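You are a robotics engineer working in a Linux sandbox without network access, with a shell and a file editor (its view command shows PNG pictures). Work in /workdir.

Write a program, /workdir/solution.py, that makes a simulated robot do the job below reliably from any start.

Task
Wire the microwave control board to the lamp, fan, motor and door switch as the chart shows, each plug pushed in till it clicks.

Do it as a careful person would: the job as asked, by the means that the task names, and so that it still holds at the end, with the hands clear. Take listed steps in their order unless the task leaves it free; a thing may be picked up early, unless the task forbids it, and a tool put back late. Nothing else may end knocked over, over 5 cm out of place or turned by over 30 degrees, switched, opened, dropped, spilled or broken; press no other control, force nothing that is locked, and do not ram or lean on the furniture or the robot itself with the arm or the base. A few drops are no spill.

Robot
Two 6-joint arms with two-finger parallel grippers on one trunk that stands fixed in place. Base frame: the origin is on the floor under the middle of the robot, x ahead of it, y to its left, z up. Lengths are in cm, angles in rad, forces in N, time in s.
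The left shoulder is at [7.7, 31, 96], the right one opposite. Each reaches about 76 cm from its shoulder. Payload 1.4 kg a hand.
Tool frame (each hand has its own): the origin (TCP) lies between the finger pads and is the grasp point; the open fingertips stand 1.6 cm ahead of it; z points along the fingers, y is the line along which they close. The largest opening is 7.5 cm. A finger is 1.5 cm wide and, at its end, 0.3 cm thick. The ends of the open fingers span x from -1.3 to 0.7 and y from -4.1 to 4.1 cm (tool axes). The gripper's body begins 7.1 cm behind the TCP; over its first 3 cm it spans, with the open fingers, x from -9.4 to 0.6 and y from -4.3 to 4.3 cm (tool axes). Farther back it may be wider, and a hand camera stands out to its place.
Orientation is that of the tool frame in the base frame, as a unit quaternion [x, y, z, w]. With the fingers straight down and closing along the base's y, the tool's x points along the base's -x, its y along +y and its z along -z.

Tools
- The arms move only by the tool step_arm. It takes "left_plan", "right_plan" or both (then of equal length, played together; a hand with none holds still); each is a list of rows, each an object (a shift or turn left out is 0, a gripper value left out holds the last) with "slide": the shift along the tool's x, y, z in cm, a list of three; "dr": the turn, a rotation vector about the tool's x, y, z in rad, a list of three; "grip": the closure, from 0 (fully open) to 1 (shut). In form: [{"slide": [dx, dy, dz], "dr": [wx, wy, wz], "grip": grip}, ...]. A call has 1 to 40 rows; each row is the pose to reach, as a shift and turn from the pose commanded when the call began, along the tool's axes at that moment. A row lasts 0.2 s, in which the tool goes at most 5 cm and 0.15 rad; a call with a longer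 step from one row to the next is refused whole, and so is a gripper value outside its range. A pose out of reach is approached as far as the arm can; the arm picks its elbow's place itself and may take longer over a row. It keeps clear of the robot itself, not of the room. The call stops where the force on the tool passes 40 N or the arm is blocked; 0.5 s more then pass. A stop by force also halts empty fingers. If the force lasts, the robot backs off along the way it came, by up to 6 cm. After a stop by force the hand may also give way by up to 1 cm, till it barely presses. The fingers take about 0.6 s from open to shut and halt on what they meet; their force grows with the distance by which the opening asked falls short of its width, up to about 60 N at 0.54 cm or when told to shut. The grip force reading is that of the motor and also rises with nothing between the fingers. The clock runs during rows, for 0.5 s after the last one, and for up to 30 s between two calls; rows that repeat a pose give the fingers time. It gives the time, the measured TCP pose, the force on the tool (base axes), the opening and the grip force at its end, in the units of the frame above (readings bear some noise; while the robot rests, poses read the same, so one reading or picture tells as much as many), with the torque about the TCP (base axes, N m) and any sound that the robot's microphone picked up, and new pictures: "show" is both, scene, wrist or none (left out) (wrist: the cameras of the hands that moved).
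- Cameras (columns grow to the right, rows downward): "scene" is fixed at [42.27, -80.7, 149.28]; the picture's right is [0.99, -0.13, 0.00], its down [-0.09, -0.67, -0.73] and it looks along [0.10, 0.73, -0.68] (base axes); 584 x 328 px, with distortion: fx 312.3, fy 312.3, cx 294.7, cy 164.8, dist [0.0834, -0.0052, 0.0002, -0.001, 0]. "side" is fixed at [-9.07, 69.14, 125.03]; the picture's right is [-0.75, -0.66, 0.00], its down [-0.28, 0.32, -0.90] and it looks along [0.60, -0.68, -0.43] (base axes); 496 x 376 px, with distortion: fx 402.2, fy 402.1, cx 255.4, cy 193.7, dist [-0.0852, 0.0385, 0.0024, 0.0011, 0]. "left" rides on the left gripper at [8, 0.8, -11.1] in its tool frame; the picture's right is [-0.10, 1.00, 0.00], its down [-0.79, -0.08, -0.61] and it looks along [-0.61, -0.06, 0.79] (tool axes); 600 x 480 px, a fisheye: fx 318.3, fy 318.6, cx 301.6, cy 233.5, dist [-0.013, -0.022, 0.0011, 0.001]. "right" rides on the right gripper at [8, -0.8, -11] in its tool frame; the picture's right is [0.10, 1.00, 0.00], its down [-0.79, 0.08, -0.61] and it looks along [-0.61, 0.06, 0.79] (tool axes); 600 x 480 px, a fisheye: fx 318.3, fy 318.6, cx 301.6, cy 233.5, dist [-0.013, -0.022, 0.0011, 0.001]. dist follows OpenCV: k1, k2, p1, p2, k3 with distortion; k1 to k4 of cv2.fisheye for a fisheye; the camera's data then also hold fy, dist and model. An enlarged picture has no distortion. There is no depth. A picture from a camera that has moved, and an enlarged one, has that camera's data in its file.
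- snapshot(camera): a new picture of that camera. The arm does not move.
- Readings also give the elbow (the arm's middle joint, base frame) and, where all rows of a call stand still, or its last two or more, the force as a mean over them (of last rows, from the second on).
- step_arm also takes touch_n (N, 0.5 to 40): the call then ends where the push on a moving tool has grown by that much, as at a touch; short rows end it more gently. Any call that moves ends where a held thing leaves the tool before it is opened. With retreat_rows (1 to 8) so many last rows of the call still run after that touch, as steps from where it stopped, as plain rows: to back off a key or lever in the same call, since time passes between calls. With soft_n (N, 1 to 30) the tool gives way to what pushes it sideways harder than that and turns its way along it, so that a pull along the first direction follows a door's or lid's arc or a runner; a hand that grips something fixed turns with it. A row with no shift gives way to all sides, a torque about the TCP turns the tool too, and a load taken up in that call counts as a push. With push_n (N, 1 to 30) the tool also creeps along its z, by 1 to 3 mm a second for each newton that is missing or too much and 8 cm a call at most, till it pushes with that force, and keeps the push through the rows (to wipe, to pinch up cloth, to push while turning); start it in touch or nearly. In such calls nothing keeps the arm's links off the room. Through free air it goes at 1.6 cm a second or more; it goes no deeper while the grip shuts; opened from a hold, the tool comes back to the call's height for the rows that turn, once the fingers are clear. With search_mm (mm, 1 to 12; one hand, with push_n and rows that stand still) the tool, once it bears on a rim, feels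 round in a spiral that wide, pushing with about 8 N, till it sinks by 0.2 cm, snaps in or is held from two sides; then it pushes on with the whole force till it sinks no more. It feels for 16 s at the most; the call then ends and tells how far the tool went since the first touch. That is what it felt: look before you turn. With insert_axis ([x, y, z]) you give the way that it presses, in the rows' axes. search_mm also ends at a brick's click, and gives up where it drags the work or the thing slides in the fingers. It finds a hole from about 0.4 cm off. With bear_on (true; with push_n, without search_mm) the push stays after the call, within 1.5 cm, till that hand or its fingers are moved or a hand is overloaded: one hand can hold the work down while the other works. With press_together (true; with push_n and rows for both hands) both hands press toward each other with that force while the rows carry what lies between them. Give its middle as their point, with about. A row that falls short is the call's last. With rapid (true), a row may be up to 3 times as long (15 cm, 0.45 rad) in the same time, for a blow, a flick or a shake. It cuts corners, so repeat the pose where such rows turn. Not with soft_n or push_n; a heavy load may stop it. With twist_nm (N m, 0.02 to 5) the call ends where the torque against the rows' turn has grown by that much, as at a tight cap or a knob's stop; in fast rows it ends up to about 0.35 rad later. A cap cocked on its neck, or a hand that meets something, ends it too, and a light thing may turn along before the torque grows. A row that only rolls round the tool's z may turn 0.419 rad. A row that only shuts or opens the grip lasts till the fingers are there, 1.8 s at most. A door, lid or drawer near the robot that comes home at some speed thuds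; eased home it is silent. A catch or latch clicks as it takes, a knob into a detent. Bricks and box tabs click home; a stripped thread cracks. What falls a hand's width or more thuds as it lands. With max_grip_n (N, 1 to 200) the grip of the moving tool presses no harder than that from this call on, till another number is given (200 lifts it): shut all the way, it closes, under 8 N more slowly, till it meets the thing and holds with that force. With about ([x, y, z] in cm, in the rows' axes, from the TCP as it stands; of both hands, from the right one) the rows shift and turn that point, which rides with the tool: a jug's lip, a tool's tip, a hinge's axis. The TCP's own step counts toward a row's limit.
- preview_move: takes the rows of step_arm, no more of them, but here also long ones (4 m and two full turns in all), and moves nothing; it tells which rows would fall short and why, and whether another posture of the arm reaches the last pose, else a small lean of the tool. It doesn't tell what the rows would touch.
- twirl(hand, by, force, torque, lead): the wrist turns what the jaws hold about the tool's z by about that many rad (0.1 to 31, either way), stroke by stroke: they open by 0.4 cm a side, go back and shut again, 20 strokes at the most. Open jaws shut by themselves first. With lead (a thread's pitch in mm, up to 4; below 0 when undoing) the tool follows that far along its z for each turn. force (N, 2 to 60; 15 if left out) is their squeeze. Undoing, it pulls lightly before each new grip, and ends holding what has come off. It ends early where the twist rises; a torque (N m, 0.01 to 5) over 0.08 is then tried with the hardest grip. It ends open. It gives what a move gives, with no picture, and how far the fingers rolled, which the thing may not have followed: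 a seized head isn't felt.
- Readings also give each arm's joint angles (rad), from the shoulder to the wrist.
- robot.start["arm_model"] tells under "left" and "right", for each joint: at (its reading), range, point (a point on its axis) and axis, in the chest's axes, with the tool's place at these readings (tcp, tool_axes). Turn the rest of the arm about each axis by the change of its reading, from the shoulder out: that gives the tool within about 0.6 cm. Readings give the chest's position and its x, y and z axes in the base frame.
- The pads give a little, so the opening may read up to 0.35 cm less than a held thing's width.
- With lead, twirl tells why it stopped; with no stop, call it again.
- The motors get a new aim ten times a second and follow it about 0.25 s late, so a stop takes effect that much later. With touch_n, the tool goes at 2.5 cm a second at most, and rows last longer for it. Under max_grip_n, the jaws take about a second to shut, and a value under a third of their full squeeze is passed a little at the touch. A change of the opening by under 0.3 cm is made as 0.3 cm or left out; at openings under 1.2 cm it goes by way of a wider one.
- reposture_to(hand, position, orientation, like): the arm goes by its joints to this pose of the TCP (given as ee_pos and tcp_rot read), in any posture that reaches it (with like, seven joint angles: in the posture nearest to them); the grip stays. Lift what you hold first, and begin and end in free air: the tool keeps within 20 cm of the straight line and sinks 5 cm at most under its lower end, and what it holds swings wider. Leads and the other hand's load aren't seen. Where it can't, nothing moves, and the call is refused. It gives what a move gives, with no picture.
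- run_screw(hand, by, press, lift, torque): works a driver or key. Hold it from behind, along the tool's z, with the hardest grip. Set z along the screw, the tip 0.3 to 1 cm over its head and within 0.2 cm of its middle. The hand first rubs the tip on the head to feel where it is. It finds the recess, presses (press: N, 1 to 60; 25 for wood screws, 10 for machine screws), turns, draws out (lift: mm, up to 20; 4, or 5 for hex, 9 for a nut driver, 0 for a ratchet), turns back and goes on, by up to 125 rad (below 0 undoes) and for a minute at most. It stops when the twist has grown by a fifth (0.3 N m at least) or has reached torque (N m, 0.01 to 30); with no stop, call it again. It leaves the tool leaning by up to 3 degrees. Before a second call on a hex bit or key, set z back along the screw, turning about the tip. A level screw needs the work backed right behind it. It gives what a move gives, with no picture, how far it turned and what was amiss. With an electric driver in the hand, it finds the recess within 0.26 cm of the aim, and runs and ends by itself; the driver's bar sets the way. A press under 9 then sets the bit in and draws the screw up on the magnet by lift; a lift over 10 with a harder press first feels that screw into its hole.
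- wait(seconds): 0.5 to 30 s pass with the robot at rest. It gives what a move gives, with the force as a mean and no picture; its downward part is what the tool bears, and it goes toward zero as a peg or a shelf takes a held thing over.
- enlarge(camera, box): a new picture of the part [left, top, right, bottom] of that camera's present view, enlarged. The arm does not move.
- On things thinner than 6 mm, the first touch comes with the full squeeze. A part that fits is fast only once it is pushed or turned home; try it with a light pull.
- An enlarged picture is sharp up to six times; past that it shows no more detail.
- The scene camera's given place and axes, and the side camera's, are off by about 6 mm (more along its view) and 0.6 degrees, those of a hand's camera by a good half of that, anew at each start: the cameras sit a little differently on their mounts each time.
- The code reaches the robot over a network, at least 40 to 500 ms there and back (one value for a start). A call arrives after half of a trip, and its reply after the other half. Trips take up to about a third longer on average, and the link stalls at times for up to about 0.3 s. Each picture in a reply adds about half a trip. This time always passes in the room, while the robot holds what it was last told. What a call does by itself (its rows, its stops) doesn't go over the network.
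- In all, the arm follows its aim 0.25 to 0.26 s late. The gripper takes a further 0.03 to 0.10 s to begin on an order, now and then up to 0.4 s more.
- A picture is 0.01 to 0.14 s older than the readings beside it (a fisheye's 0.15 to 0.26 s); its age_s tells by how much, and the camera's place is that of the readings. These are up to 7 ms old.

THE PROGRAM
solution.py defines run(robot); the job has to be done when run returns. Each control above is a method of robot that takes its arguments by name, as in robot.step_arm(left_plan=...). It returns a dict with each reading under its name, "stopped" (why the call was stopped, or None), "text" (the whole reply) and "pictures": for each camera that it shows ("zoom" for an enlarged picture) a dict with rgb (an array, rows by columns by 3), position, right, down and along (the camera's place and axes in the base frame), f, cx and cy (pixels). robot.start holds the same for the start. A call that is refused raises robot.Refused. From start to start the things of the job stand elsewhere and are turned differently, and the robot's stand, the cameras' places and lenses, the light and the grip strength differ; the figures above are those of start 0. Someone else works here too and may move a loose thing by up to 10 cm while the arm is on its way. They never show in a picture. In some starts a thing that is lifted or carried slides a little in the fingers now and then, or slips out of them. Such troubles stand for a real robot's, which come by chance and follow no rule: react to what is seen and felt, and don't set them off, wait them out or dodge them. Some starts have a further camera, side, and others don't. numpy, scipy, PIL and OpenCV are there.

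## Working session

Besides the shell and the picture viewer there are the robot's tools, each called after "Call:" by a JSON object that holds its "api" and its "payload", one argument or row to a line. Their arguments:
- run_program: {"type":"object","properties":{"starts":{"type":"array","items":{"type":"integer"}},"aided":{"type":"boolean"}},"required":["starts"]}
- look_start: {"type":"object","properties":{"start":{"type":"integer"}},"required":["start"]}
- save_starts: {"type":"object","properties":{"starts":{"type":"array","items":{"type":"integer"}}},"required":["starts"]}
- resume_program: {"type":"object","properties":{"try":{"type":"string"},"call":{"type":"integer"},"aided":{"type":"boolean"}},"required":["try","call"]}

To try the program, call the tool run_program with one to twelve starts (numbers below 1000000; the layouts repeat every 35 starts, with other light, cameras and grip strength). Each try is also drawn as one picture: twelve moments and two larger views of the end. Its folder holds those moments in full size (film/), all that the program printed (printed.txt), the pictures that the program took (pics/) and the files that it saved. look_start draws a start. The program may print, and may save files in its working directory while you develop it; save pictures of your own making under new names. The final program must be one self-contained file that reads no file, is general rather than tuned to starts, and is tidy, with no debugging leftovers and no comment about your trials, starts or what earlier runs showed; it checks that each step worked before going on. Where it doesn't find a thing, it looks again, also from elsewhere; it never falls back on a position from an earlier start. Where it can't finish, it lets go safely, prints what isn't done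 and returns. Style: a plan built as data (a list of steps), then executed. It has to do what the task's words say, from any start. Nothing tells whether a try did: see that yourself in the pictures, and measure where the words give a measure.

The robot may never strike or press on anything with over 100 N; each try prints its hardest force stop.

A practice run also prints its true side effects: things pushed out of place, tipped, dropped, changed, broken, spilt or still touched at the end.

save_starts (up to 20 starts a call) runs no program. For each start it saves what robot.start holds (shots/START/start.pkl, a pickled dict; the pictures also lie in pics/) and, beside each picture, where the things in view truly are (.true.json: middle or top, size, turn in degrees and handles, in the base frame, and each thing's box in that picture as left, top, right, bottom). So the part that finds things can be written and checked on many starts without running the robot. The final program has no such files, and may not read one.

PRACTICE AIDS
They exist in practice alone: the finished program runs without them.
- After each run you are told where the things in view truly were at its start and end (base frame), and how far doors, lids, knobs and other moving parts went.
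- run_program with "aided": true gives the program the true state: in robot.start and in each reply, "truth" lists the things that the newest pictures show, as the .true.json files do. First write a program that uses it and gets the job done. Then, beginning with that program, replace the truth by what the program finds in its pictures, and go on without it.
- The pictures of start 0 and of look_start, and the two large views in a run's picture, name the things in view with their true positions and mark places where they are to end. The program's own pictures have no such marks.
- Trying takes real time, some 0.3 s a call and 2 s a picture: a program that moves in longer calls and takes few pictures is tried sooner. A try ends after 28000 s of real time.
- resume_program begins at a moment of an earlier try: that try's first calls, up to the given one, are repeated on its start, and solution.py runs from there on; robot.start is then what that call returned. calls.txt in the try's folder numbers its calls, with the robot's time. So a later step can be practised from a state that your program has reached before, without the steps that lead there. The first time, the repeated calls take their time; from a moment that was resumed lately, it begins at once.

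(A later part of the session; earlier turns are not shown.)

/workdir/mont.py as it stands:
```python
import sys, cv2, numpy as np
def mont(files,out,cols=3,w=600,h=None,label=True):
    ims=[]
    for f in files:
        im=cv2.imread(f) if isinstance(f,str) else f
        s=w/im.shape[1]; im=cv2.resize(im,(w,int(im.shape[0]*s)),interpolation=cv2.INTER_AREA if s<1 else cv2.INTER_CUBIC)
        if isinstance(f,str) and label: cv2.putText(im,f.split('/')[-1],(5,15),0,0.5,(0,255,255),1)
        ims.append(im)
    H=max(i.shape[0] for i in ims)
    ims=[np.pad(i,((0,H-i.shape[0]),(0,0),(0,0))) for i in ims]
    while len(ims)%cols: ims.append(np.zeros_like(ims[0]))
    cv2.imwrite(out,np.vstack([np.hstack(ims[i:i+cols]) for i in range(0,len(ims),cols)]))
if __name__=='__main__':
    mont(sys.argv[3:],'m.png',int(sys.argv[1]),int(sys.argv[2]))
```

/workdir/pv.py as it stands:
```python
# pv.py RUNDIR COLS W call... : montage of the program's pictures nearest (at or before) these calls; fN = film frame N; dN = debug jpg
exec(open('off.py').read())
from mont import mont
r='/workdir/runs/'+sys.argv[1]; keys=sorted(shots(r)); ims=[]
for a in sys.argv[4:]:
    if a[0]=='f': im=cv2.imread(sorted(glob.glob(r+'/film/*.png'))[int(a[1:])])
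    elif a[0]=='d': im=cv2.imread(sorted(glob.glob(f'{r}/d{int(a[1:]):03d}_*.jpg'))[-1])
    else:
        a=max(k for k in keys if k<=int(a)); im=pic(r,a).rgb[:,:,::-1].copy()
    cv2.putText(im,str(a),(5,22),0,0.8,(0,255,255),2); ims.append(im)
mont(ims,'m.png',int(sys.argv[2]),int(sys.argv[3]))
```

Call:
{"api": "run_program", "payload": {
  "starts": [319,325,329,334,339,340,341,330,343,321,328,338]
}}

```text
start 319: the program ran to its end; ended at 680 s after 533 calls; force stops 0; side effects: none; picture: runs/067_start319/film.png
truly, at the start (base frame, cm): yellow harness lead middle [62.8, 18.6, 74.2]; yellow harness plug middle [71.9, 24.4, 74.6], turned -71.0 degrees; yellow harness plug middle [73.5, 19.8, 74.6], turned -71.0 degrees; blue harness lead middle [54.1, 32.2, 74.2]; blue harness plug middle [64.9, 32.7, 74.6], turned -101.0 degrees; blue harness plug middle [64.0, 27.9, 74.6], turned -101.0 degrees; red harness lead middle [53.5, -49.9, 74.2]; red harness plug middle [62.5, -44.1, 74.6], turned -70.0 degrees; red harness plug middle [64.2, -48.7, 74.6], turned -70.0 degrees; green harness lead middle [53.9, -38.0, 74.2]; green harness plug middle [62.4, -31.4, 74.6], turned -65.0 degrees; green harness plug middle [64.5, -35.7, 74.6], turned -65.0 degrees
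truly, at the end (base frame, cm): yellow harness lead middle [35.7, 3.9, 76.5]; yellow harness plug middle [46.2, -2.5, 77.6], turned -74.0 degrees; yellow harness plug middle [40.9, 15.2, 77.6], turned -72.0 degrees; blue harness lead middle [36.9, -1.3, 76.0]; blue harness plug middle [47.2, -6.2, 77.6], turned -74.0 degrees; blue harness plug middle [43.0, 8.1, 77.6], turned -72.0 degrees; red harness lead middle [39.7, -10.4, 76.7]; red harness plug middle [50.4, -16.8, 77.6], turned -74.0 degrees; red harness plug middle [45.0, 1.0, 77.6], turned -72.0 degrees; green harness lead middle [42.3, -19.4, 75.8]; green harness plug middle [52.5, -24.0, 77.6], turned -74.0 degrees; green harness plug middle [48.4, -9.8, 77.6], turned -73.0 degrees
done: all eight plugs are home
in 8 calls 533 troubles 0

start 325: the program ran to its end; ended at 606 s after 414 calls; force stops 0; side effects: none; picture: runs/067_start325/film.png
truly, at the start (base frame, cm): yellow harness lead middle [50.7, 32.4, 74.2]; yellow harness plug middle [61.3, 33.5, 74.6], turned -97.0 degrees; yellow harness plug middle [60.8, 28.8, 74.6], turned -97.0 degrees; blue harness lead middle [39.1, 40.2, 74.2]; blue harness plug middle [47.9, 46.4, 74.6], turned -68.0 degrees; blue harness plug middle [49.7, 41.9, 74.6], turned -68.0 degrees; red harness lead middle [55.9, -32.0, 74.3]; red harness plug middle [67.1, -31.7, 74.6], turned -113.0 degrees; red harness plug middle [65.2, -36.1, 74.6], turned -113.0 degrees; green harness lead middle [50.0, -29.3, 74.2]; green harness plug middle [60.8, -29.1, 74.6], turned -102.0 degrees; green harness plug middle [59.8, -33.8, 74.6], turned -102.0 degrees
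truly, at the end (base frame, cm): yellow harness lead middle [37.8, 12.3, 76.3]; yellow harness plug middle [46.0, 3.8, 77.6], turned -87.0 degrees; yellow harness plug middle [44.9, 22.3, 77.6], turned -86.0 degrees; blue harness lead middle [36.6, 7.8, 76.5]; blue harness plug middle [46.2, 0.0, 77.6], turned -87.0 degrees; blue harness plug middle [45.4, 14.9, 77.6], turned -86.0 degrees; red harness lead middle [38.7, -2.2, 76.2]; red harness plug middle [46.9, -11.1, 77.6], turned -88.0 degrees; red harness plug middle [45.8, 7.5, 77.6], turned -86.0 degrees; green harness lead middle [38.5, -11.8, 75.8]; green harness plug middle [47.3, -18.6, 77.6], turned -87.0 degrees; green harness plug middle [46.5, -3.8, 77.6], turned -86.0 degrees
done: all eight plugs are home
in 8 calls 414 troubles 0

start 329: the program ran to its end; ended at 1014 s after 695 calls; force stops 0; side effects: none; picture: runs/067_start329/film.png
truly, at the start (base frame, cm): yellow harness lead middle [59.5, 20.9, 74.2]; yellow harness plug middle [68.6, 26.7, 74.6], turned -70.0 degrees; yellow harness plug middle [70.2, 22.2, 74.6], turned -70.0 degrees; blue harness lead middle [35.7, 45.9, 74.2]; blue harness plug middle [45.4, 41.4, 74.6], turned -128.0 degrees; blue harness plug middle [42.5, 37.6, 74.6], turned -128.0 degrees; red harness lead middle [41.2, -31.6, 74.4]; red harness plug middle [51.5, -28.6, 74.6], turned -87.0 degrees; red harness plug middle [51.8, -33.4, 74.6], turned -86.0 degrees; green harness lead middle [47.2, -27.8, 74.2]; green harness plug middle [57.5, -24.5, 74.6], turned -85.0 degrees; green harness plug middle [57.8, -29.3, 74.6], turned -85.0 degrees; test rig middle [54.8, 2.1, 77.7], turned -83.0 degrees
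truly, at the end (base frame, cm): yellow harness lead middle [38.7, 11.5, 76.4]; yellow harness plug middle [47.9, 3.3, 77.6], turned -83.0 degrees; yellow harness plug middle [45.6, 21.7, 77.6], turned -83.0 degrees; blue harness lead middle [38.9, 5.8, 76.2]; blue harness plug middle [48.3, -0.5, 77.6], turned -84.0 degrees; blue harness plug middle [46.5, 14.3, 77.6], turned -83.0 degrees; red harness lead middle [39.9, -4.0, 75.8]; red harness plug middle [47.4, 7.0, 77.6], turned -83.0 degrees; red harness plug middle [49.7, -11.5, 77.6], turned -83.0 degrees; green harness lead middle [41.0, -12.6, 75.7]; green harness plug middle [50.3, -18.9, 77.5], turned -87.0 degrees; green harness plug middle [48.7, -4.4, 77.6], turned -79.0 degrees
done: all eight plugs are home
in 8 calls 695 troubles 1

start 334: the program ran to its end; ended at 577 s after 473 calls; force stops 0; side effects: none; picture: runs/067_start334/film.png
truly, at the start (base frame, cm): yellow harness lead middle [41.1, 34.7, 74.2]; yellow harness plug middle [51.6, 32.3, 74.6], turned -116.0 degrees; yellow harness plug middle [49.5, 28.0, 74.6], turned -116.0 degrees; blue harness lead middle [61.6, 32.0, 74.2]; blue harness plug middle [71.7, 35.4, 74.6], turned -84.0 degrees; blue harness plug middle [72.2, 30.7, 74.6], turned -84.0 degrees; red harness lead middle [41.6, -31.4, 74.2]; red harness plug middle [52.3, -32.8, 74.6], turned -111.0 degrees; red harness plug middle [50.6, -37.3, 74.6], turned -111.0 degrees; green harness lead middle [50.0, -28.1, 74.2]; green harness plug middle [59.9, -26.2, 74.6], turned -81.0 degrees; green harness plug middle [60.7, -30.9, 74.6], turned -81.0 degrees
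truly, at the end (base frame, cm): yellow harness lead middle [43.0, 14.6, 76.4]; yellow harness plug middle [48.5, 4.0, 77.6], turned -103.0 degrees; yellow harness plug middle [52.6, 22.2, 77.6], turned -102.0 degrees; blue harness lead middle [40.5, 10.6, 76.5]; blue harness plug middle [47.7, 0.3, 77.6], turned -102.0 degrees; blue harness plug middle [50.9, 14.9, 77.5], turned -102.0 degrees; red harness lead middle [39.4, 0.2, 76.4]; red harness plug middle [45.3, -10.5, 77.6], turned -104.0 degrees; red harness plug middle [49.3, 7.7, 77.6], turned -101.0 degrees; green harness lead middle [36.8, -9.1, 76.1]; green harness plug middle [43.7, -17.8, 77.6], turned -103.0 degrees; green harness plug middle [46.9, -3.4, 77.6], turned -102.0 degrees
done: all eight plugs are home
in 8 calls 473 troubles 0

start 339: the program ran to its end; ended at 865 s after 587 calls; force stops 0; side effects: none; picture: runs/067_start339/film.png
truly, at the start (base frame, cm): yellow harness lead middle [39.9, 34.2, 74.3]; yellow harness plug middle [50.5, 34.5, 74.7], turned -103.0 degrees; yellow harness plug middle [50.1, 30.7, 74.6], turned -97.0 degrees; blue harness lead middle [47.5, 40.9, 74.4]; blue harness plug middle [55.1, 48.7, 74.6], turned -57.0 degrees; blue harness plug middle [57.4, 44.5, 74.6], turned -58.0 degrees; red harness lead middle [37.7, -32.3, 74.2]; red harness plug middle [48.3, -33.4, 74.6], turned -109.0 degrees; red harness plug middle [46.8, -38.0, 74.6], turned -109.0 degrees; green harness lead middle [43.7, -30.0, 74.4]; green harness plug middle [53.3, -26.7, 74.6], turned -73.0 degrees; green harness plug middle [54.7, -31.3, 74.6], turned -73.0 degrees; test rig middle [50.3, 2.4, 77.6], turned -90.0 degrees; wiring chart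 middle [70.1, 4.7, 87.3], turned -89.0 degrees
truly, at the end (base frame, cm): yellow harness lead middle [39.5, 17.2, 77.2]; yellow harness plug middle [43.8, 4.3, 77.6], turned -91.0 degrees; yellow harness plug middle [43.9, 22.9, 77.6], turned -89.0 degrees; blue harness lead middle [36.7, 10.9, 77.2]; blue harness plug middle [43.7, 0.6, 77.6], turned -95.0 degrees; blue harness plug middle [43.8, 15.4, 77.6], turned -90.0 degrees; red harness lead middle [35.8, -1.3, 76.2]; red harness plug middle [43.7, -10.6, 77.6], turned -92.0 degrees; red harness plug middle [43.8, 8.1, 77.6], turned -89.0 degrees; green harness lead middle [35.0, -10.7, 76.5]; green harness plug middle [43.7, -18.1, 77.6], turned -92.0 degrees; green harness plug middle [43.8, -3.3, 77.6], turned -89.0 degrees
done: all eight plugs are home
in 8 calls 587 troubles 1

start 340: the program ran to its end; ended at 753 s after 530 calls; force stops 0; side effects: none; picture: runs/067_start340/film.png
truly, at the start (base frame, cm): yellow harness lead middle [40.5, 29.2, 74.2]; yellow harness plug middle [49.6, 34.9, 74.6], turned -70.0 degrees; yellow harness plug middle [51.2, 30.4, 74.6], turned -70.0 degrees; blue harness lead middle [58.6, 25.0, 74.2]; blue harness plug middle [66.8, 31.8, 74.6], turned -63.0 degrees; blue harness plug middle [69.0, 27.6, 74.6], turned -63.0 degrees; red harness lead middle [59.4, -32.3, 74.2]; red harness plug middle [69.2, -27.1, 74.6], turned -89.0 degrees; red harness plug middle [69.3, -31.9, 74.6], turned -89.0 degrees; green harness lead middle [43.6, -30.1, 74.2]; green harness plug middle [53.6, -26.2, 74.6], turned -81.0 degrees; green harness plug middle [54.3, -31.0, 74.6], turned -81.0 degrees; test rig middle [53.7, 3.0, 77.7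], turned -82.0 degrees
truly, at the end (base frame, cm): yellow harness lead middle [39.5, 12.9, 76.5]; yellow harness plug middle [43.5, 22.2, 77.6], turned -80.0 degrees; yellow harness plug middle [46.5, 3.8, 77.6], turned -81.0 degrees; blue harness lead middle [37.4, 6.1, 76.0]; blue harness plug middle [46.9, 0.1, 77.6], turned -84.0 degrees; blue harness plug middle [44.7, 14.8, 77.6], turned -81.0 degrees; red harness lead middle [39.5, -2.9, 76.2]; red harness plug middle [48.8, -10.9, 77.6], turned -82.0 degrees; red harness plug middle [45.8, 7.5, 77.6], turned -80.0 degrees; green harness lead middle [40.5, -12.4, 75.8]; green harness plug middle [50.0, -18.3, 77.6], turned -82.0 degrees; green harness plug middle [47.7, -3.7, 77.6], turned -80.0 degrees
done: all eight plugs are home
in 8 calls 530 troubles 1

start 341: the program ran to its end; ended at 783 s after 605 calls; force stops 0; side effects: none; picture: runs/067_start341/film.png
truly, at the start (base frame, cm): yellow harness lead middle [53.9, 33.7, 74.2]; yellow harness plug middle [63.7, 38.1, 74.6], turned -79.0 degrees; yellow harness plug middle [64.6, 33.4, 74.6], turned -79.0 degrees; blue harness lead middle [51.7, 47.6, 74.2]; blue harness plug middle [61.1, 52.9, 74.6], turned -74.0 degrees; blue harness plug middle [62.5, 48.3, 74.6], turned -74.0 degrees; red harness lead middle [45.5, -28.4, 74.2]; red harness plug middle [56.2, -28.1, 74.6], turned -101.0 degrees; red harness plug middle [55.3, -32.8, 74.6], turned -101.0 degrees; green harness lead middle [53.2, -26.4, 74.5]; green harness plug middle [61.1, -22.8, 74.6], turned -51.0 degrees; green harness plug middle [64.1, -26.5, 74.6], turned -51.0 degrees
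truly, at the end (base frame, cm): yellow harness lead middle [40.0, 14.9, 75.9]; yellow harness plug middle [48.8, 7.1, 77.6], turned -83.0 degrees; yellow harness plug middle [46.2, 25.5, 77.6], turned -81.0 degrees; blue harness lead middle [39.8, 9.7, 76.0]; blue harness plug middle [49.3, 3.3, 77.6], turned -82.0 degrees; blue harness plug middle [47.3, 18.1, 77.6], turned -82.0 degrees; red harness lead middle [41.9, 0.5, 75.9]; red harness plug middle [50.9, -7.6, 77.6], turned -84.0 degrees; red harness plug middle [48.3, 10.8, 77.6], turned -79.0 degrees; green harness lead middle [41.4, -7.3, 76.1]; green harness plug middle [49.8, -0.5, 77.6], turned -78.0 degrees; green harness plug middle [51.9, -15.1, 77.6], turned -83.0 degrees
done: all eight plugs are home
in 8 calls 605 troubles 3

start 330: the program ran to its end; ended at 898 s after 644 calls; force stops 0; side effects: none; picture: runs/067_start330/film.png
truly, at the start (base frame, cm): yellow harness lead middle [39.8, 36.7, 74.2]; yellow harness plug middle [50.1, 39.9, 74.7], turned -86.0 degrees; yellow harness plug middle [50.5, 35.1, 74.6], turned -86.0 degrees; blue harness lead middle [51.1, 41.8, 74.3]; blue harness plug middle [59.8, 41.6, 74.6], turned -75.0 degrees; blue harness plug middle [61.0, 37.0, 74.6], turned -75.0 degrees; red harness lead middle [45.6, -32.5, 74.4]; red harness plug middle [56.0, -29.7, 74.6], turned -85.0 degrees; red harness plug middle [56.2, -34.6, 74.6], turned -89.0 degrees; green harness lead middle [41.4, -27.0, 74.4]; green harness plug middle [49.8, -20.0, 74.6], turned -64.0 degrees; green harness plug middle [51.5, -24.5, 74.6], turned -64.0 degrees
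truly, at the end (base frame, cm): yellow harness lead middle [42.5, 19.4, 76.3]; yellow harness plug middle [49.6, 9.3, 77.6], turned -95.0 degrees; yellow harness plug middle [51.3, 27.9, 77.6], turned -95.0 degrees; blue harness lead middle [41.6, 13.5, 76.8]; blue harness plug middle [49.3, 5.6, 77.6], turned -95.0 degrees; blue harness plug middle [50.6, 20.4, 77.6], turned -95.0 degrees; red harness lead middle [40.2, 4.4, 75.4]; red harness plug middle [48.3, -5.5, 77.6], turned -97.0 degrees; red harness plug middle [49.9, 13.1, 77.6], turned 86.0 degrees; green harness lead middle [41.0, -4.4, 75.5]; green harness plug middle [47.7, -13.0, 77.6], turned -95.0 degrees; green harness plug middle [49.0, 1.7, 77.6], turned -94.0 degrees
done: all eight plugs are home
in 8 calls 644 troubles 1

start 343: the program ran to its end; ended at 572 s after 456 calls; force stops 0; side effects: none; picture: runs/067_start343/film.png
truly, at the start (base frame, cm): yellow harness lead middle [34.4, 43.9, 74.2]; yellow harness plug middle [45.2, 44.3, 74.6], turned -101.0 degrees; yellow harness plug middle [44.2, 39.5, 74.6], turned -101.0 degrees; blue harness lead middle [56.1, 44.0, 74.2]; blue harness plug middle [62.6, 52.6, 74.6], turned -51.0 degrees; blue harness plug middle [65.7, 48.9, 74.6], turned -51.0 degrees; red harness lead middle [36.7, -23.4, 74.2]; red harness plug middle [46.7, -27.3, 74.6], turned -124.0 degrees; red harness plug middle [44.0, -31.3, 74.6], turned -124.0 degrees; green harness lead middle [37.3, -13.9, 74.2]; green harness plug middle [47.2, -18.0, 74.6], turned -125.0 degrees; green harness plug middle [44.4, -21.9, 74.6], turned -125.0 degrees; test rig middle [56.4, 13.1, 77.6], turned -83.0 degrees
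truly, at the end (base frame, cm): yellow harness lead middle [41.1, 22.4, 76.3]; yellow harness plug middle [49.8, 14.3, 77.6], turned -85.0 degrees; yellow harness plug middle [47.6, 32.7, 77.6], turned -82.0 degrees; blue harness lead middle [40.1, 17.8, 76.5]; blue harness plug middle [50.2, 10.5, 77.6], turned -83.0 degrees; blue harness plug middle [48.5, 25.3, 77.6], turned -83.0 degrees; red harness lead middle [45.7, 9.9, 77.0]; red harness plug middle [51.5, -0.5, 77.6], turned 96.0 degrees; red harness plug middle [49.3, 18.0, 77.6], turned 96.0 degrees; green harness lead middle [43.1, -1.7, 75.9]; green harness plug middle [52.4, -8.0, 77.6], turned -84.0 degrees; green harness plug middle [50.7, 6.6, 77.6], turned -82.0 degrees
done: all eight plugs are home
in 8 calls 456 troubles 0

start 321: the program ran to its end; ended at 1834 s after 1113 calls; force stops 0; side effects: none; picture: runs/067_start321/film.png
truly, at the start (base frame, cm): yellow harness lead middle [59.8, 33.2, 74.2]; yellow harness plug middle [70.5, 31.9, 74.6], turned -110.0 degrees; yellow harness plug middle [68.8, 27.4, 74.6], turned -110.0 degrees; blue harness lead middle [65.7, 35.2, 74.5]; blue harness plug middle [75.4, 38.8, 74.6], turned -75.0 degrees; blue harness plug middle [76.6, 34.2, 74.6], turned -76.0 degrees; red harness lead middle [47.8, -38.5, 74.2]; red harness plug middle [57.7, -42.6, 74.6], turned -126.0 degrees; red harness plug middle [54.9, -46.5, 74.6], turned -126.0 degrees; green harness lead middle [52.3, -31.9, 74.2]; green harness plug middle [62.9, -29.8, 74.6], turned -91.0 degrees; green harness plug middle [62.7, -34.6, 74.6], turned -91.0 degrees
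truly, at the end (base frame, cm): yellow harness lead middle [38.2, 6.9, 76.4]; yellow harness plug middle [46.5, -1.3, 77.6], turned -86.0 degrees; yellow harness plug middle [44.9, 17.1, 77.6], turned -83.0 degrees; blue harness lead middle [37.1, 3.0, 76.2]; blue harness plug middle [46.6, -5.0, 77.5], turned -95.0 degrees; blue harness plug middle [45.5, 9.7, 77.6], turned -84.0 degrees; red harness lead middle [39.0, -7.0, 76.5]; red harness plug middle [47.7, -16.1, 77.5], turned -92.0 degrees; red harness plug middle [46.2, 2.4, 77.6], turned -84.0 degrees; green harness lead middle [40.9, -16.1, 76.2]; green harness plug middle [47.2, -9.0, 77.6], turned -85.0 degrees; green harness plug middle [48.5, -23.7, 77.6], turned -86.0 degrees
done: all eight plugs are home
in 8 calls 1113 troubles 8

start 328: the program ran to its end; ended at 654 s after 525 calls; force stops 0; side effects: none; picture: runs/067_start328/film.png
truly, at the start (base frame, cm): yellow harness lead middle [65.2, 38.1, 74.2]; yellow harness plug middle [75.9, 37.3, 74.6], turned -107.0 degrees; yellow harness plug middle [74.5, 32.7, 74.6], turned -107.0 degrees; blue harness lead middle [53.0, 47.3, 74.2]; blue harness plug middle [62.6, 52.1, 74.6], turned -77.0 degrees; blue harness plug middle [63.7, 47.4, 74.6], turned -77.0 degrees; red harness lead middle [59.4, -23.7, 74.2]; red harness plug middle [69.1, -28.4, 74.6], turned -129.0 degrees; red harness plug middle [66.1, -32.1, 74.6], turned -129.0 degrees; green harness lead middle [50.8, -18.7, 74.3]; green harness plug middle [62.0, -19.3, 74.6], turned -106.0 degrees; green harness plug middle [59.8, -23.7, 74.7], turned -100.0 degrees
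truly, at the end (base frame, cm): yellow harness lead middle [38.7, 20.5, 76.4]; yellow harness plug middle [45.6, 10.2, 77.6], turned -97.0 degrees; yellow harness plug middle [47.8, 28.7, 77.6], turned -97.0 degrees; blue harness lead middle [37.5, 14.8, 76.0]; blue harness plug middle [45.1, 6.5, 77.6], turned -97.0 degrees; blue harness plug middle [46.9, 21.2, 77.6], turned -96.0 degrees; red harness lead middle [36.0, 4.5, 76.2]; red harness plug middle [43.8, -4.6, 77.6], turned -97.0 degrees; red harness plug middle [46.0, 13.9, 77.6], turned -96.0 degrees; green harness lead middle [35.8, -2.9, 75.9]; green harness plug middle [42.9, -12.0, 77.6], turned -98.0 degrees; green harness plug middle [44.7, 2.7, 77.6], turned -96.0 degrees
done: all eight plugs are home
in 8 calls 525 troubles 0

start 338: the program ran to its end; ended at 523 s after 432 calls; force stops 0; side effects: none; picture: runs/067_start338/film.png
truly, at the start (base frame, cm): yellow harness lead middle [55.4, 17.5, 76.9]; yellow harness plug middle [64.7, 20.4, 74.6], turned -95.0 degrees; yellow harness plug middle [64.3, 15.6, 74.6], turned -95.0 degrees; blue harness lead middle [56.5, 30.0, 74.2]; blue harness plug middle [65.5, 35.9, 74.6], turned -69.0 degrees; blue harness plug middle [67.1, 31.4, 74.6], turned -69.0 degrees; red harness lead middle [56.6, -44.3, 74.2]; red harness plug middle [67.3, -42.8, 74.6], turned -95.0 degrees; red harness plug middle [66.8, -47.6, 74.6], turned -95.0 degrees; green harness lead middle [51.3, -37.1, 74.2]; green harness plug middle [59.7, -30.3, 74.6], turned -64.0 degrees; green harness plug middle [61.8, -34.6, 74.6], turned -64.0 degrees
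truly, at the end (base frame, cm): yellow harness lead middle [41.3, 7.4, 77.1]; yellow harness plug middle [47.8, -1.2, 77.6], turned -93.0 degrees; yellow harness plug middle [48.5, 17.4, 77.6], turned -92.0 degrees; blue harness lead middle [39.4, 2.7, 75.9]; blue harness plug middle [47.6, -5.0, 77.6], turned -93.0 degrees; blue harness plug middle [48.2, 9.9, 77.6], turned -91.0 degrees; red harness lead middle [39.4, -6.4, 76.6]; red harness plug middle [47.2, -16.1, 77.6], turned -92.0 degrees; red harness plug middle [47.9, 2.6, 77.6], turned -92.0 degrees; green harness lead middle [38.8, -15.9, 75.8]; green harness plug middle [46.9, -23.5, 77.6], turned -93.0 degrees; green harness plug middle [47.5, -8.8, 77.6], turned -92.0 degrees
done: all eight plugs are home
in 8 calls 432 troubles 0
```

```bash
cd /workdir; grep -H '!!\|\*\*' runs/067_*/log.txt | cut -c6-200; grep -E "take|lay|!!|====|hoist|drag |remote|found|entangled|clear|edge|socket . " runs/067_start321/log.txt | cut -c1-170 | head -150
```

```text
067_start321/log.txt: 372 **  step_arm stopped in row 4 (right hand): the held thing left the tool; the commanded pose is now the measured one 
067_start321/log.txt: 373 !! setback (advance): the right arm stopped in row 4 (right hand): the held thing left the tool; the commanded pose is now the measured one
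067_start321/log.txt: 507 !! setback (advance): the plug isn't where it was
067_start321/log.txt: 518 !! setback (advance): the plug isn't where it was
067_start321/log.txt: 532 !! setback (advance): the plug isn't where it was
067_start321/log.txt: 616 !! step failed (connect): the green plug doesn't get home
067_start321/log.txt: 792 !! setback (advance): there is no free place for the plug
067_start321/log.txt: 840 **  step_arm None heard: pop
067_start321/log.txt: 894 !! setback (advance): the lead is out of reach
067_start321/log.txt: 960 **  step_arm stopped in row 4 (right hand): the held thing left the tool; the commanded pose is now the measured one 
067_start321/log.txt: 961 !! setback (advance): the right arm stopped in row 4 (right hand): the held thing left the tool; the commanded pose is now the measured one
067_start329/log.txt: 306 **  step_arm None heard: pop
067_start329/log.txt: 416 !! setback (advance): the plug has slid in the fingers
067_start330/log.txt: 175 !! setback (advance): the hand doesn't get down to the plug
067_start339/log.txt: 469 !! setback (advance): the plug doesn't find the hole
067_start340/log.txt: 371 !! setback (advance): the lead is out of reach
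067_start341/log.txt: 146 !! setback (advance): the plug has slid in the fingers
067_start341/log.txt: 222 **  step_arm stopped in row 8 (right hand): the held thing left the tool; the commanded pose is now the measured one 
067_start341/log.txt: 223 !! setback (advance): the right arm stopped in row 8 (right hand): the held thing left the tool; the commanded pose is now the measured one
067_start341/log.txt: 368 !! setback (advance): the plug has slid in the fingers
   7   edge {'left': 48, 'right': 64.0}
   8   entangled {'green': 0, 'red': 0} {'green': 7.566171574373496, 'red': 8.396001179000645}
   8   clear [ 49.16 -32.1   78.3 ] [ 54.  -34.   80.6] 96 0.0
   8   hoist green [ 45.63 -31.35  69.3 ] [-0.  -8.6 -0. ] 10
  24   edge {'left': 48, 'right': 64.0}
  24   found {'green': ('right', 22.86533956759133), 'red': ('right', 23.253711502057673)} False
  32   edge {'left': 58.5, 'right': 64.0}
  33   entangled {'yellow': 2, 'blue': 0} {'yellow': 4.211201850098867, 'blue': 1.709047166581884}
  33   clear [ 48.   50.  116.9] [ 34.   50.  114.6] 38 0.0
  33   hoist blue [ 60.08  34.01 126.3 ] [ 46.3  -0.  174. ] 10
  52   edge {'left': 58.5, 'right': 64.0}
  53   entangled {'yellow': 2, 'blue': 0} {'yellow': 4.008452764781963, 'blue': 1.6280300313018086}
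  53   clear [ 50.   50.  -66.7] [ 36.   50.  -69.1] 39 0.0
  53   hoist blue [ 59.89  33.86 -57.2 ] [ -0.  -29.8  -0. ] 10
  72   edge {'left': 58.5, 'right': 64.0}
  72   found {'green': ('right', 22.86533956759133), 'red': ('right', 23.253711502057673), 'yellow': ('left', 36.06518091587844), 'blue': ('left', 39.56296718480655)} Fal
  74   edge {'left': 58.5, 'right': 64.0}
  74   remote yellow 40.8 False False
  74   clear [39.68 29.57 73.8 ] [36.  28.  79.9] 20 0.0
  74   hoist yellow [54.35 36.63 49.3 ] [-0.  -8.6 -0. ] 4
  93   edge {'left': 58.5, 'right': 64.0}
  93   remote yellow 24.8 False True
  93 ==== connect {'colour': 'yellow', 'socket': 0, 'side': 'left'} 184 cpu 8 00:56:39
  97  take insert left [55.74 28.08  6.5 ] [0. 1.] (0.44, False)
 142   socket 0 0.83 -0.0 painted 1.0 merit 0.77 0.76 
 142 ==== connect {'colour': 'yellow', 'socket': 3, 'side': 'left'} 245 cpu 10 00:58:41
 145  take insert left [51.99 33.51 13.5 ] [1. 1.] (0.44, False)
 195   socket 3 0.85 -0.0 painted 1.0 merit 0.8 0.79 
 197   edge {'left': 58.5, 'right': 64.0}
 197   remote blue 51.7 False True
 197   clear [ 38.4   50.31 -66.5 ] [ 36.   48.  -64.8] 31 0.0
 197   hoist blue [ 37.75  50.4  -73.  ] [-0.  -8.6 -0. ] 4
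 211   edge {'left': 58.5, 'right': 64.0}
 211   remote blue 51.1 False True
 211   clear [37.69 49.9  79.8 ] [36.  48.  81.1] 31 0.0
 211   hoist blue [36.81 50.   74.5 ] [-0.  -8.6 -0. ] 4
 225   edge {'left': 58.5, 'right': 64.0}
 225   remote blue 50.0 False True
 225   clear [ 37.16  46.42 -46.5 ] [ 34.   46.  -46.4] 31 0.0
 225   hoist blue [ 37.16  46.42 -46.8 ] [-0.  -8.6 -0. ] 4
 237 ==== connect {'colour': 'blue', 'socket': 1, 'side': 'left'} 400 cpu 15 01:03:05
 241  take insert left [52.56 45.47 14.6 ] [-1.  1.] (0.44, False)
 281   socket 1 0.82 0.01 painted 1.0 merit 0.78 0.72 
 281 ==== connect {'colour': 'blue', 'socket': 4, 'side': 'left'} 458 cpu 17 01:05:01
 284  take insert left [42.88 37.64 69.2 ] [-0.  0.] (0.44, False)
 323   socket 4 0.62 0.08 painted 1.0 merit 0.76 0.78 
 326   edge {'left': 58.5, 'right': 64.0}
 326   remote green 27.6 False True
 326 ==== connect {'colour': 'green', 'socket': 7, 'side': 'right'} 526 cpu 18 01:06:57
 330  take move right [ 62.37 -31.55 -30.9 ] [90.  2.] (0.44, False)
 350   lay [ 54.  -32.    2.9] 62.0
 360  take hoist None [ 54.49 -30.76 -44.1 ] [63.  1.] None
 360   clear [ 48.  -56.   42.6] [ 34.  -56.   51.4] 128 0.0
 360   hoist green [ 46.94 -31.26   7.2 ] [-0.  -8.6 -0. ] 4
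 373 !! setback (advance): the right arm stopped in row 4 (right hand): the held thing left the tool; the commanded pose is now the measured one
 381  take move right [ 58.61 -34.86 -18.2 ] [89.  2.] (0.44, False)
 390   lay [ 42.  -26.    2.7] -62.0
 400  take move right [ 42.67 -25.51 -37.8 ] [90.  1.] (0.44, False)
 419   lay [ 40.  -20.    2.7] 62.0
 430  take move right [ 39.89 -19.64 -23.8 ] [90.  1.] (0.44, False)
 442   lay [ 38.  -24.  -17.1] -62.0
 457  take move right [ 36.98 -24.16 -20.7 ] [53.  1.] (0.44, False)
 485   lay [ 38.  -26.   22.6] 62.0
 497  take insert right [ 40.73 -27.64  -5.7 ] [-1. -7.] (0.44, False)
 507 !! setback (advance): the plug isn't where it was
 513  take move right [ 41.03 -27.28  -4.7 ] [-90.   2.] (0.44, False)
 518 !! setback (advance): the plug isn't where it was
 525  take lift right [ 40.63 -27.45  -5.2 ] [-2. -9.] (0.44, False)
 532 !! setback (advance): the plug isn't where it was
 541  take lift right [ 37.5  -28.27  72.1 ] [-88. -20.] (0.44, False)
 560   lay [ 36.  -28.    3.1] -62.0
 573  take move right [ 40.05 -25.37  16.3 ] [90. -5.] (0.44, False)
 587   lay [ 44.  -22.  -17.6] 62.0
 598  take move right [ 43.78 -21.3  -14.3 ] [89.  4.] (0.44, False)
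 608   lay [ 42.  -22.   23.1] -62.0
 616 !! step failed (connect): the green plug doesn't get home
 616 ==== connect {'colour': 'green', 'socket': 5, 'side': 'right'} 1028 cpu 49 01:18:19
 620  take move right [ 37.39 -23.    12.2 ] [88.  1.] (0.44, False)
 634   lay [ 38.  -22.    2.8] 62.0
 644  take insert right [ 42.21 -23.75  -5.6 ] [-0.  1.] (0.44, False)
 686   socket 5 0.8 -0.01 painted 1.0 merit 0.73 0.83 
 688   edge {'left': 58.5, 'right': 64.0}
 688   remote red 35.1 False True
 688 ==== connect {'colour': 'red', 'socket': 6, 'side': 'right'} 1138 cpu 55 01:21:14
 692  take insert right [ 57.95 -43.02 -37.3 ] [-0.  1.] (0.44, False)
 737   socket 6 0.82 -0.02 painted 1.0 merit 0.8 0.8 
 737 ==== connect {'colour': 'red', 'socket': 2, 'side': 'right'} 1200 cpu 57 01:23:12
 740  take insert right [ 53.07 -44.8  -54.4 ] [-0.  1.] (0.44, False)
 776   socket 2 0.84 -0.02 painted 1.0 merit 0.8 0.8 
 776 ==== connect {'colour': 'green', 'socket': 7, 'side': 'right'} 1256 cpu 59 01:25:18
 779  take move right [  38.15  -17.01 -107.2 ] [89.  1.] (0.44, True)
 792 !! setback (advance): there is no free place for the plug
 798  take move right [  37.53  -17.37 -109.7 ] [90. -2.] (0.52, True)
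 811   lay [ 40. -16. -66.] 62.0
 822  take drag None [ 40.88 -16.15 -91.1 ] [84. 23.] None
 822   drag right [ 38.13 -10.53 -34.6 ] [ 13.5  -0.  179.5] to [ 38.61 -20.41 -65.9 ]
 847  take insert right [ 41.85 -26.28 -47.6 ] [ 1. 21.] (0.44, False)
 885   socket 7 0.81 -0.02 painted 1.0 merit 0.76 0.83 
 885 ==== connect {'colour': 'red', 'socket': 6, 'side': 'right'} 1445 cpu 67 01:30:56
 888   socket 6 0.83 -0.0 painted 1.0 merit 0.8 0.76 
 888 ==== connect {'colour': 'green', 'socket': 5, 'side': 'right'} 1448 cpu 67 01:31:00
 891   socket 5 empty 0.0 
 894  take drag None [ 45.09 -16.89  68.  ] [-69.   2.] None
 894 !! setback (advance): the lead is out of reach
 897  take drag None [ 44.39 -17.11  68.5 ] [-66.   1.] None
 897   drag right [ 35.63 -22.92 -84.  ] [-0.  -8.6 -0. ] to [ 33.4  -28.12  72.  ]
 917  take drag None [ 42.85 -17.71  52.1 ] [-4.  2.] None
 917   drag right [ 40.83 -20.92  64.  ] [-0.  -8.6 -0. ] to [33.27 -5.12 48.8 ]
 945  take drag None [39.3  -5.32 77.4 ] [-1.  1.] None
 945   drag right [ 37.9  -14.26  97.2 ] [-0.  -8.6 -0. ] to [ 34.16 -18.71  49.  ]
 961 !! setback (advance): the right arm stopped in row 4 (right hand): the held thing left the tool; the commanded pose is now the measured one
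 978  take drag None [39.23 -5.22 79.  ] [-0.  1.] None
 978   drag right [ 39.33 -10.82 134.3 ] [-0.  -8.6 -0. ] to [ 34.13 -13.67  71.7 ]
 995  take drag None [40.49 -7.57 40.3 ] [-7.  0.] None
 995   drag right [ 39.65 -16.08 112.7 ] [-0.  -8.6 -0. ] to [ 33.26 -29.72  48.9 ]
1013  take drag None [ 40.81 -22.62  22.  ] [1. 2.] None
1013   drag right [ 34.93 -25.93  31.6 ] [-0.  -8.6 -0. ] to [ 33.76 -26.81  71.8 ]
1030  take insert right [ 40.42 -20.38  35.6 ] [2. 4.] (0.44, False)
1089   socket 5 0.82 -0.02 painted 1.0 merit 0.76 0.83 
1089 ==== connect {'colour': 'blue', 'socket': 4, 'side': 'left'} 1798 cpu 81 01:41:54
1092   socket 4 0.49 0.26 painted 0.85 merit 0.63 0.78 
1092 ==== connect {'colour': 'yellow', 'socket': 3, 'side': 'left'} 1801 cpu 81 01:41:58
1095   socket 3 0.81 0.03 painted 1.0 merit 0.84 0.81 
1095 ==== connect {'colour': 'red', 'socket': 2, 'side': 'right'} 1804 cpu 81 01:42:02
1098   socket 2 0.85 -0.03 painted 1.0 merit 0.83 0.76 
1098 ==== connect {'colour': 'blue', 'socket': 1, 'side': 'left'} 1806 cpu 82 01:42:06
1102   socket 1 0.78 -0.01 painted 1.0 merit 0.73 0.69 
1102 ==== connect {'colour': 'yellow', 'socket': 0, 'side': 'left'} 1815 cpu 82 01:42:14
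1105   socket 0 0.81 -0.03 painted 1.0 merit 0.77 0.79 
1105 ==== connect {'colour': 'green', 'socket': 7, 'side': 'right'} 1818 cpu 82 01:42:19
1109   socket 7 0.83 0.01 painted 1.0 merit 0.76 0.81 
1109 ==== connect {'colour': 'red', 'socket': 6, 'side': 'right'} 1826 cpu 82 01:42:28
1112   socket 6 0.59 0.17 painted 1.0 merit 0.76 0.77 
1112 ==== connect {'colour': 'green', 'socket': 5, 'side': 'right'} 1829 cpu 82 01:42:33
1112 ==== connect {'colour': 'blue', 'socket': 4, 'side': 'left'} 1829 cpu 82 01:42:33
1112 ==== connect {'colour': 'yellow', 'socket': 3, 'side': 'left'} 1829 cpu 82 01:42:33
1112 ==== connect {'colour': 'red', 'socket': 2, 'side': 'right'} 1829 cpu 82 01:42:33
1112 ==== connect {'colour': 'blue', 'socket': 1, 'side': 'left'} 1829 cpu 82 01:42:33
1112 ==== connect {'colour': 'yellow', 'socket': 0, 'side': 'left'} 1829 cpu 82 01:42:33
1112 ==== connect {'colour': 'green', 'socket': 7, 'side': 'right'} 1829 cpu 82 01:42:33
1112 ==== connect {'colour': 'red', 'socket': 6, 'side': 'right'} 1829 cpu 82 01:42:33
1112 ==== connect {'colour': 'green', 'socket': 5, 'side': 'right'} 1829 cpu 82 01:42:33
1112 ==== connect {'colour': 'blue', 'socket': 4, 'side': 'left'} 1829 cpu 82 01:42:33
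1112 ==== connect {'colour': 'yellow', 'socket': 3, 'side': 'left'} 1829 cpu 82 01:42:33
1112 ==== connect {'colour': 'red', 'socket': 2, 'side': 'right'} 1829 cpu 82 01:42:33
1112 ==== connect {'colour': 'blue', 'socket': 1, 'side': 'left'} 1829 cpu 82 01:42:33
1112 ==== connect {'colour': 'yellow', 'socket': 0, 'side': 'left'} 1829 cpu 82 01:42:33
```

```bash
cd /workdir && awk '$1>=296 && $1<=326' runs/067_start321/log.txt | cut -c1-200; ls runs/067_start321 | grep -E "d(32[0-9]|109[0-9]|111[0-9])"; python3 mont.py 3 420 runs/067_start321/d323_seat.jpg runs/067_start321/d1092_seat.jpg runs/067_start321/d1112_seat.jpg; cp m.png m1.png; python3 pv.py runs/067_start321 4 400 7 23 325 329 359 380 399 429 456 496 512 540
```

```text
 296   held [-0.25 -0.02  0.13  0.    1.2   0.  ] 1.4 0.80/0.81
 298   rig [53.36 -2.92  5.1 ] 0.84 0.84 [-0.39 -0.41] -0.11
 299   nose None [-4.17 -0.08  2.31  0.9  -0.4   0.1 ] -4.17 0.82 0.81/0.84 held [-0.27  0.14  1.2 ] 
 301   rig [53.52 -2.7   5.4 ] 0.86 0.86 [-0.4  -0.34] -0.05
 302   nose None [-1.65  0.04  0.09  0.5  -0.1  -0.5 ] -1.65 0.82 0.98/0.99 held [-0.28  0.15  1.1 ] 
 309   rig [53.34 -2.98  5.1 ] 0.84 0.84 [-0.4  -0.37] -0.07
 310   nose None [-0.43  0.37 -0.04  0.6   0.3   0.1 ] -0.43 0.83 same held [-0.28  0.15  1.1 ] 
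 314  peck [0. 0.] 3 [-0.2   0.02  0.  ]
 316   nose 0 [ 0.    0.1  -0.03  0.6  -0.2  -0.5 ] -0.02 0.9 same held [-0.28  0.15  1.1 ] 
 317   pulse 25 [-0.3  0.1  0.2] heard: snap [ 0.79  0.05 -0.02 -1.1  -0.9   1.2 ]
 322   rig [53.35 -2.93  5.  ] 0.76 0.76 [-0.58 -0.08] -0.12
 323   socket 4 0.62 0.08 painted 1.0 merit 0.76 0.78 
 326   rig [54.74 -3.13  3.  ] 0.65 0.65 [ 0.66 -1.8 ] 0.1
 326   edge {'left': 58.5, 'right': 64.0}
 326   remote green 27.6 False True
 326 ==== connect {'colour': 'green', 'socket': 7, 'side': 'right'} 526 cpu 18 01:06:57
d1092_seat.jpg
d1095_seat.jpg
d1098_seat.jpg
d1112_seat.jpg
d323_seat.jpgTraceback (most recent call last):
  File "/workdir/pv.py", line 4, in <module>
    r='/workdir/runs/'+sys.argv[1]; keys=sorted(shots(r)); ims=[]
                                                ~~~~~^^^
  File "<string>", line 17, in shots
FileNotFoundError: [Errno 2] No such file or directory: '/workdir/runs/runs/067_start321/shots.pkl'
```

View /workdir/m1.png

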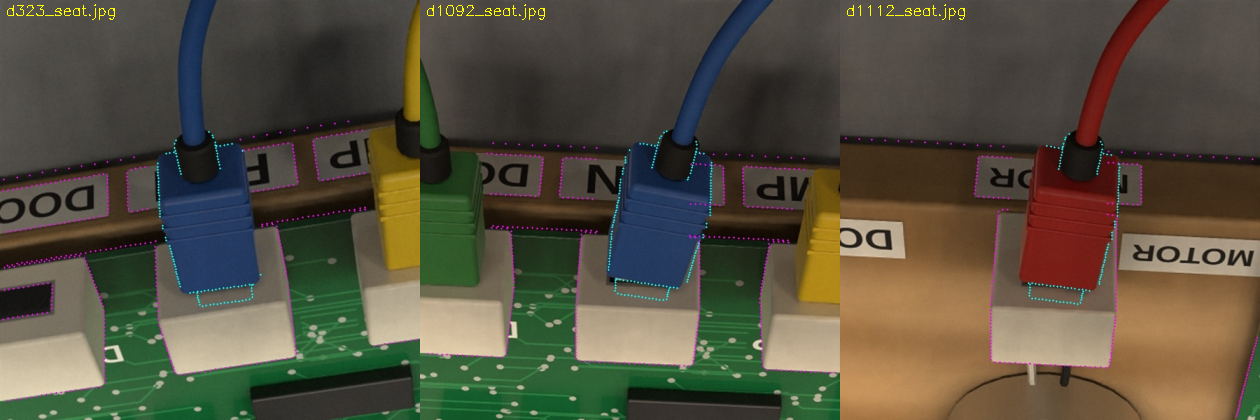

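View /workdir/m.png

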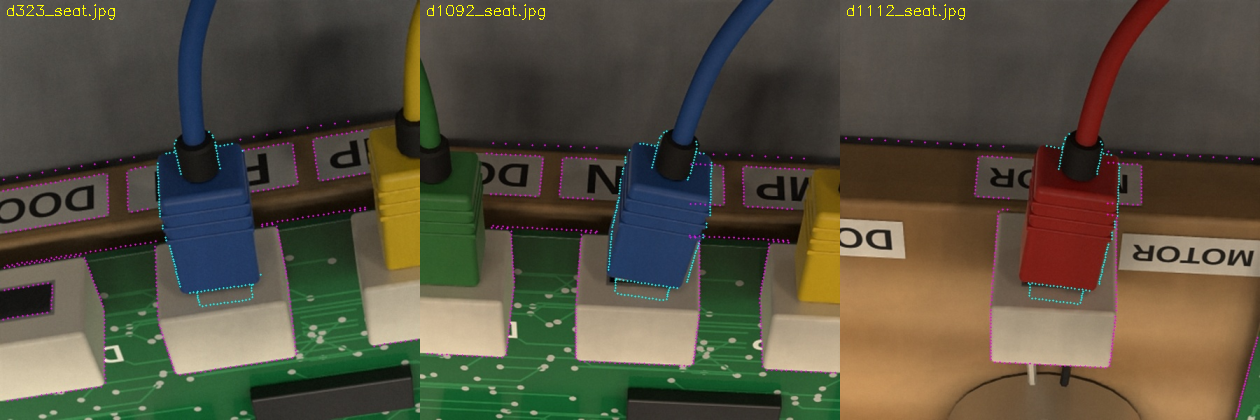

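```bash
cd /workdir && python3 pv.py 067_start321 4 400 7 23 325 329 359 380 399 429 456 496 512 540
```

```text
(no output)
```

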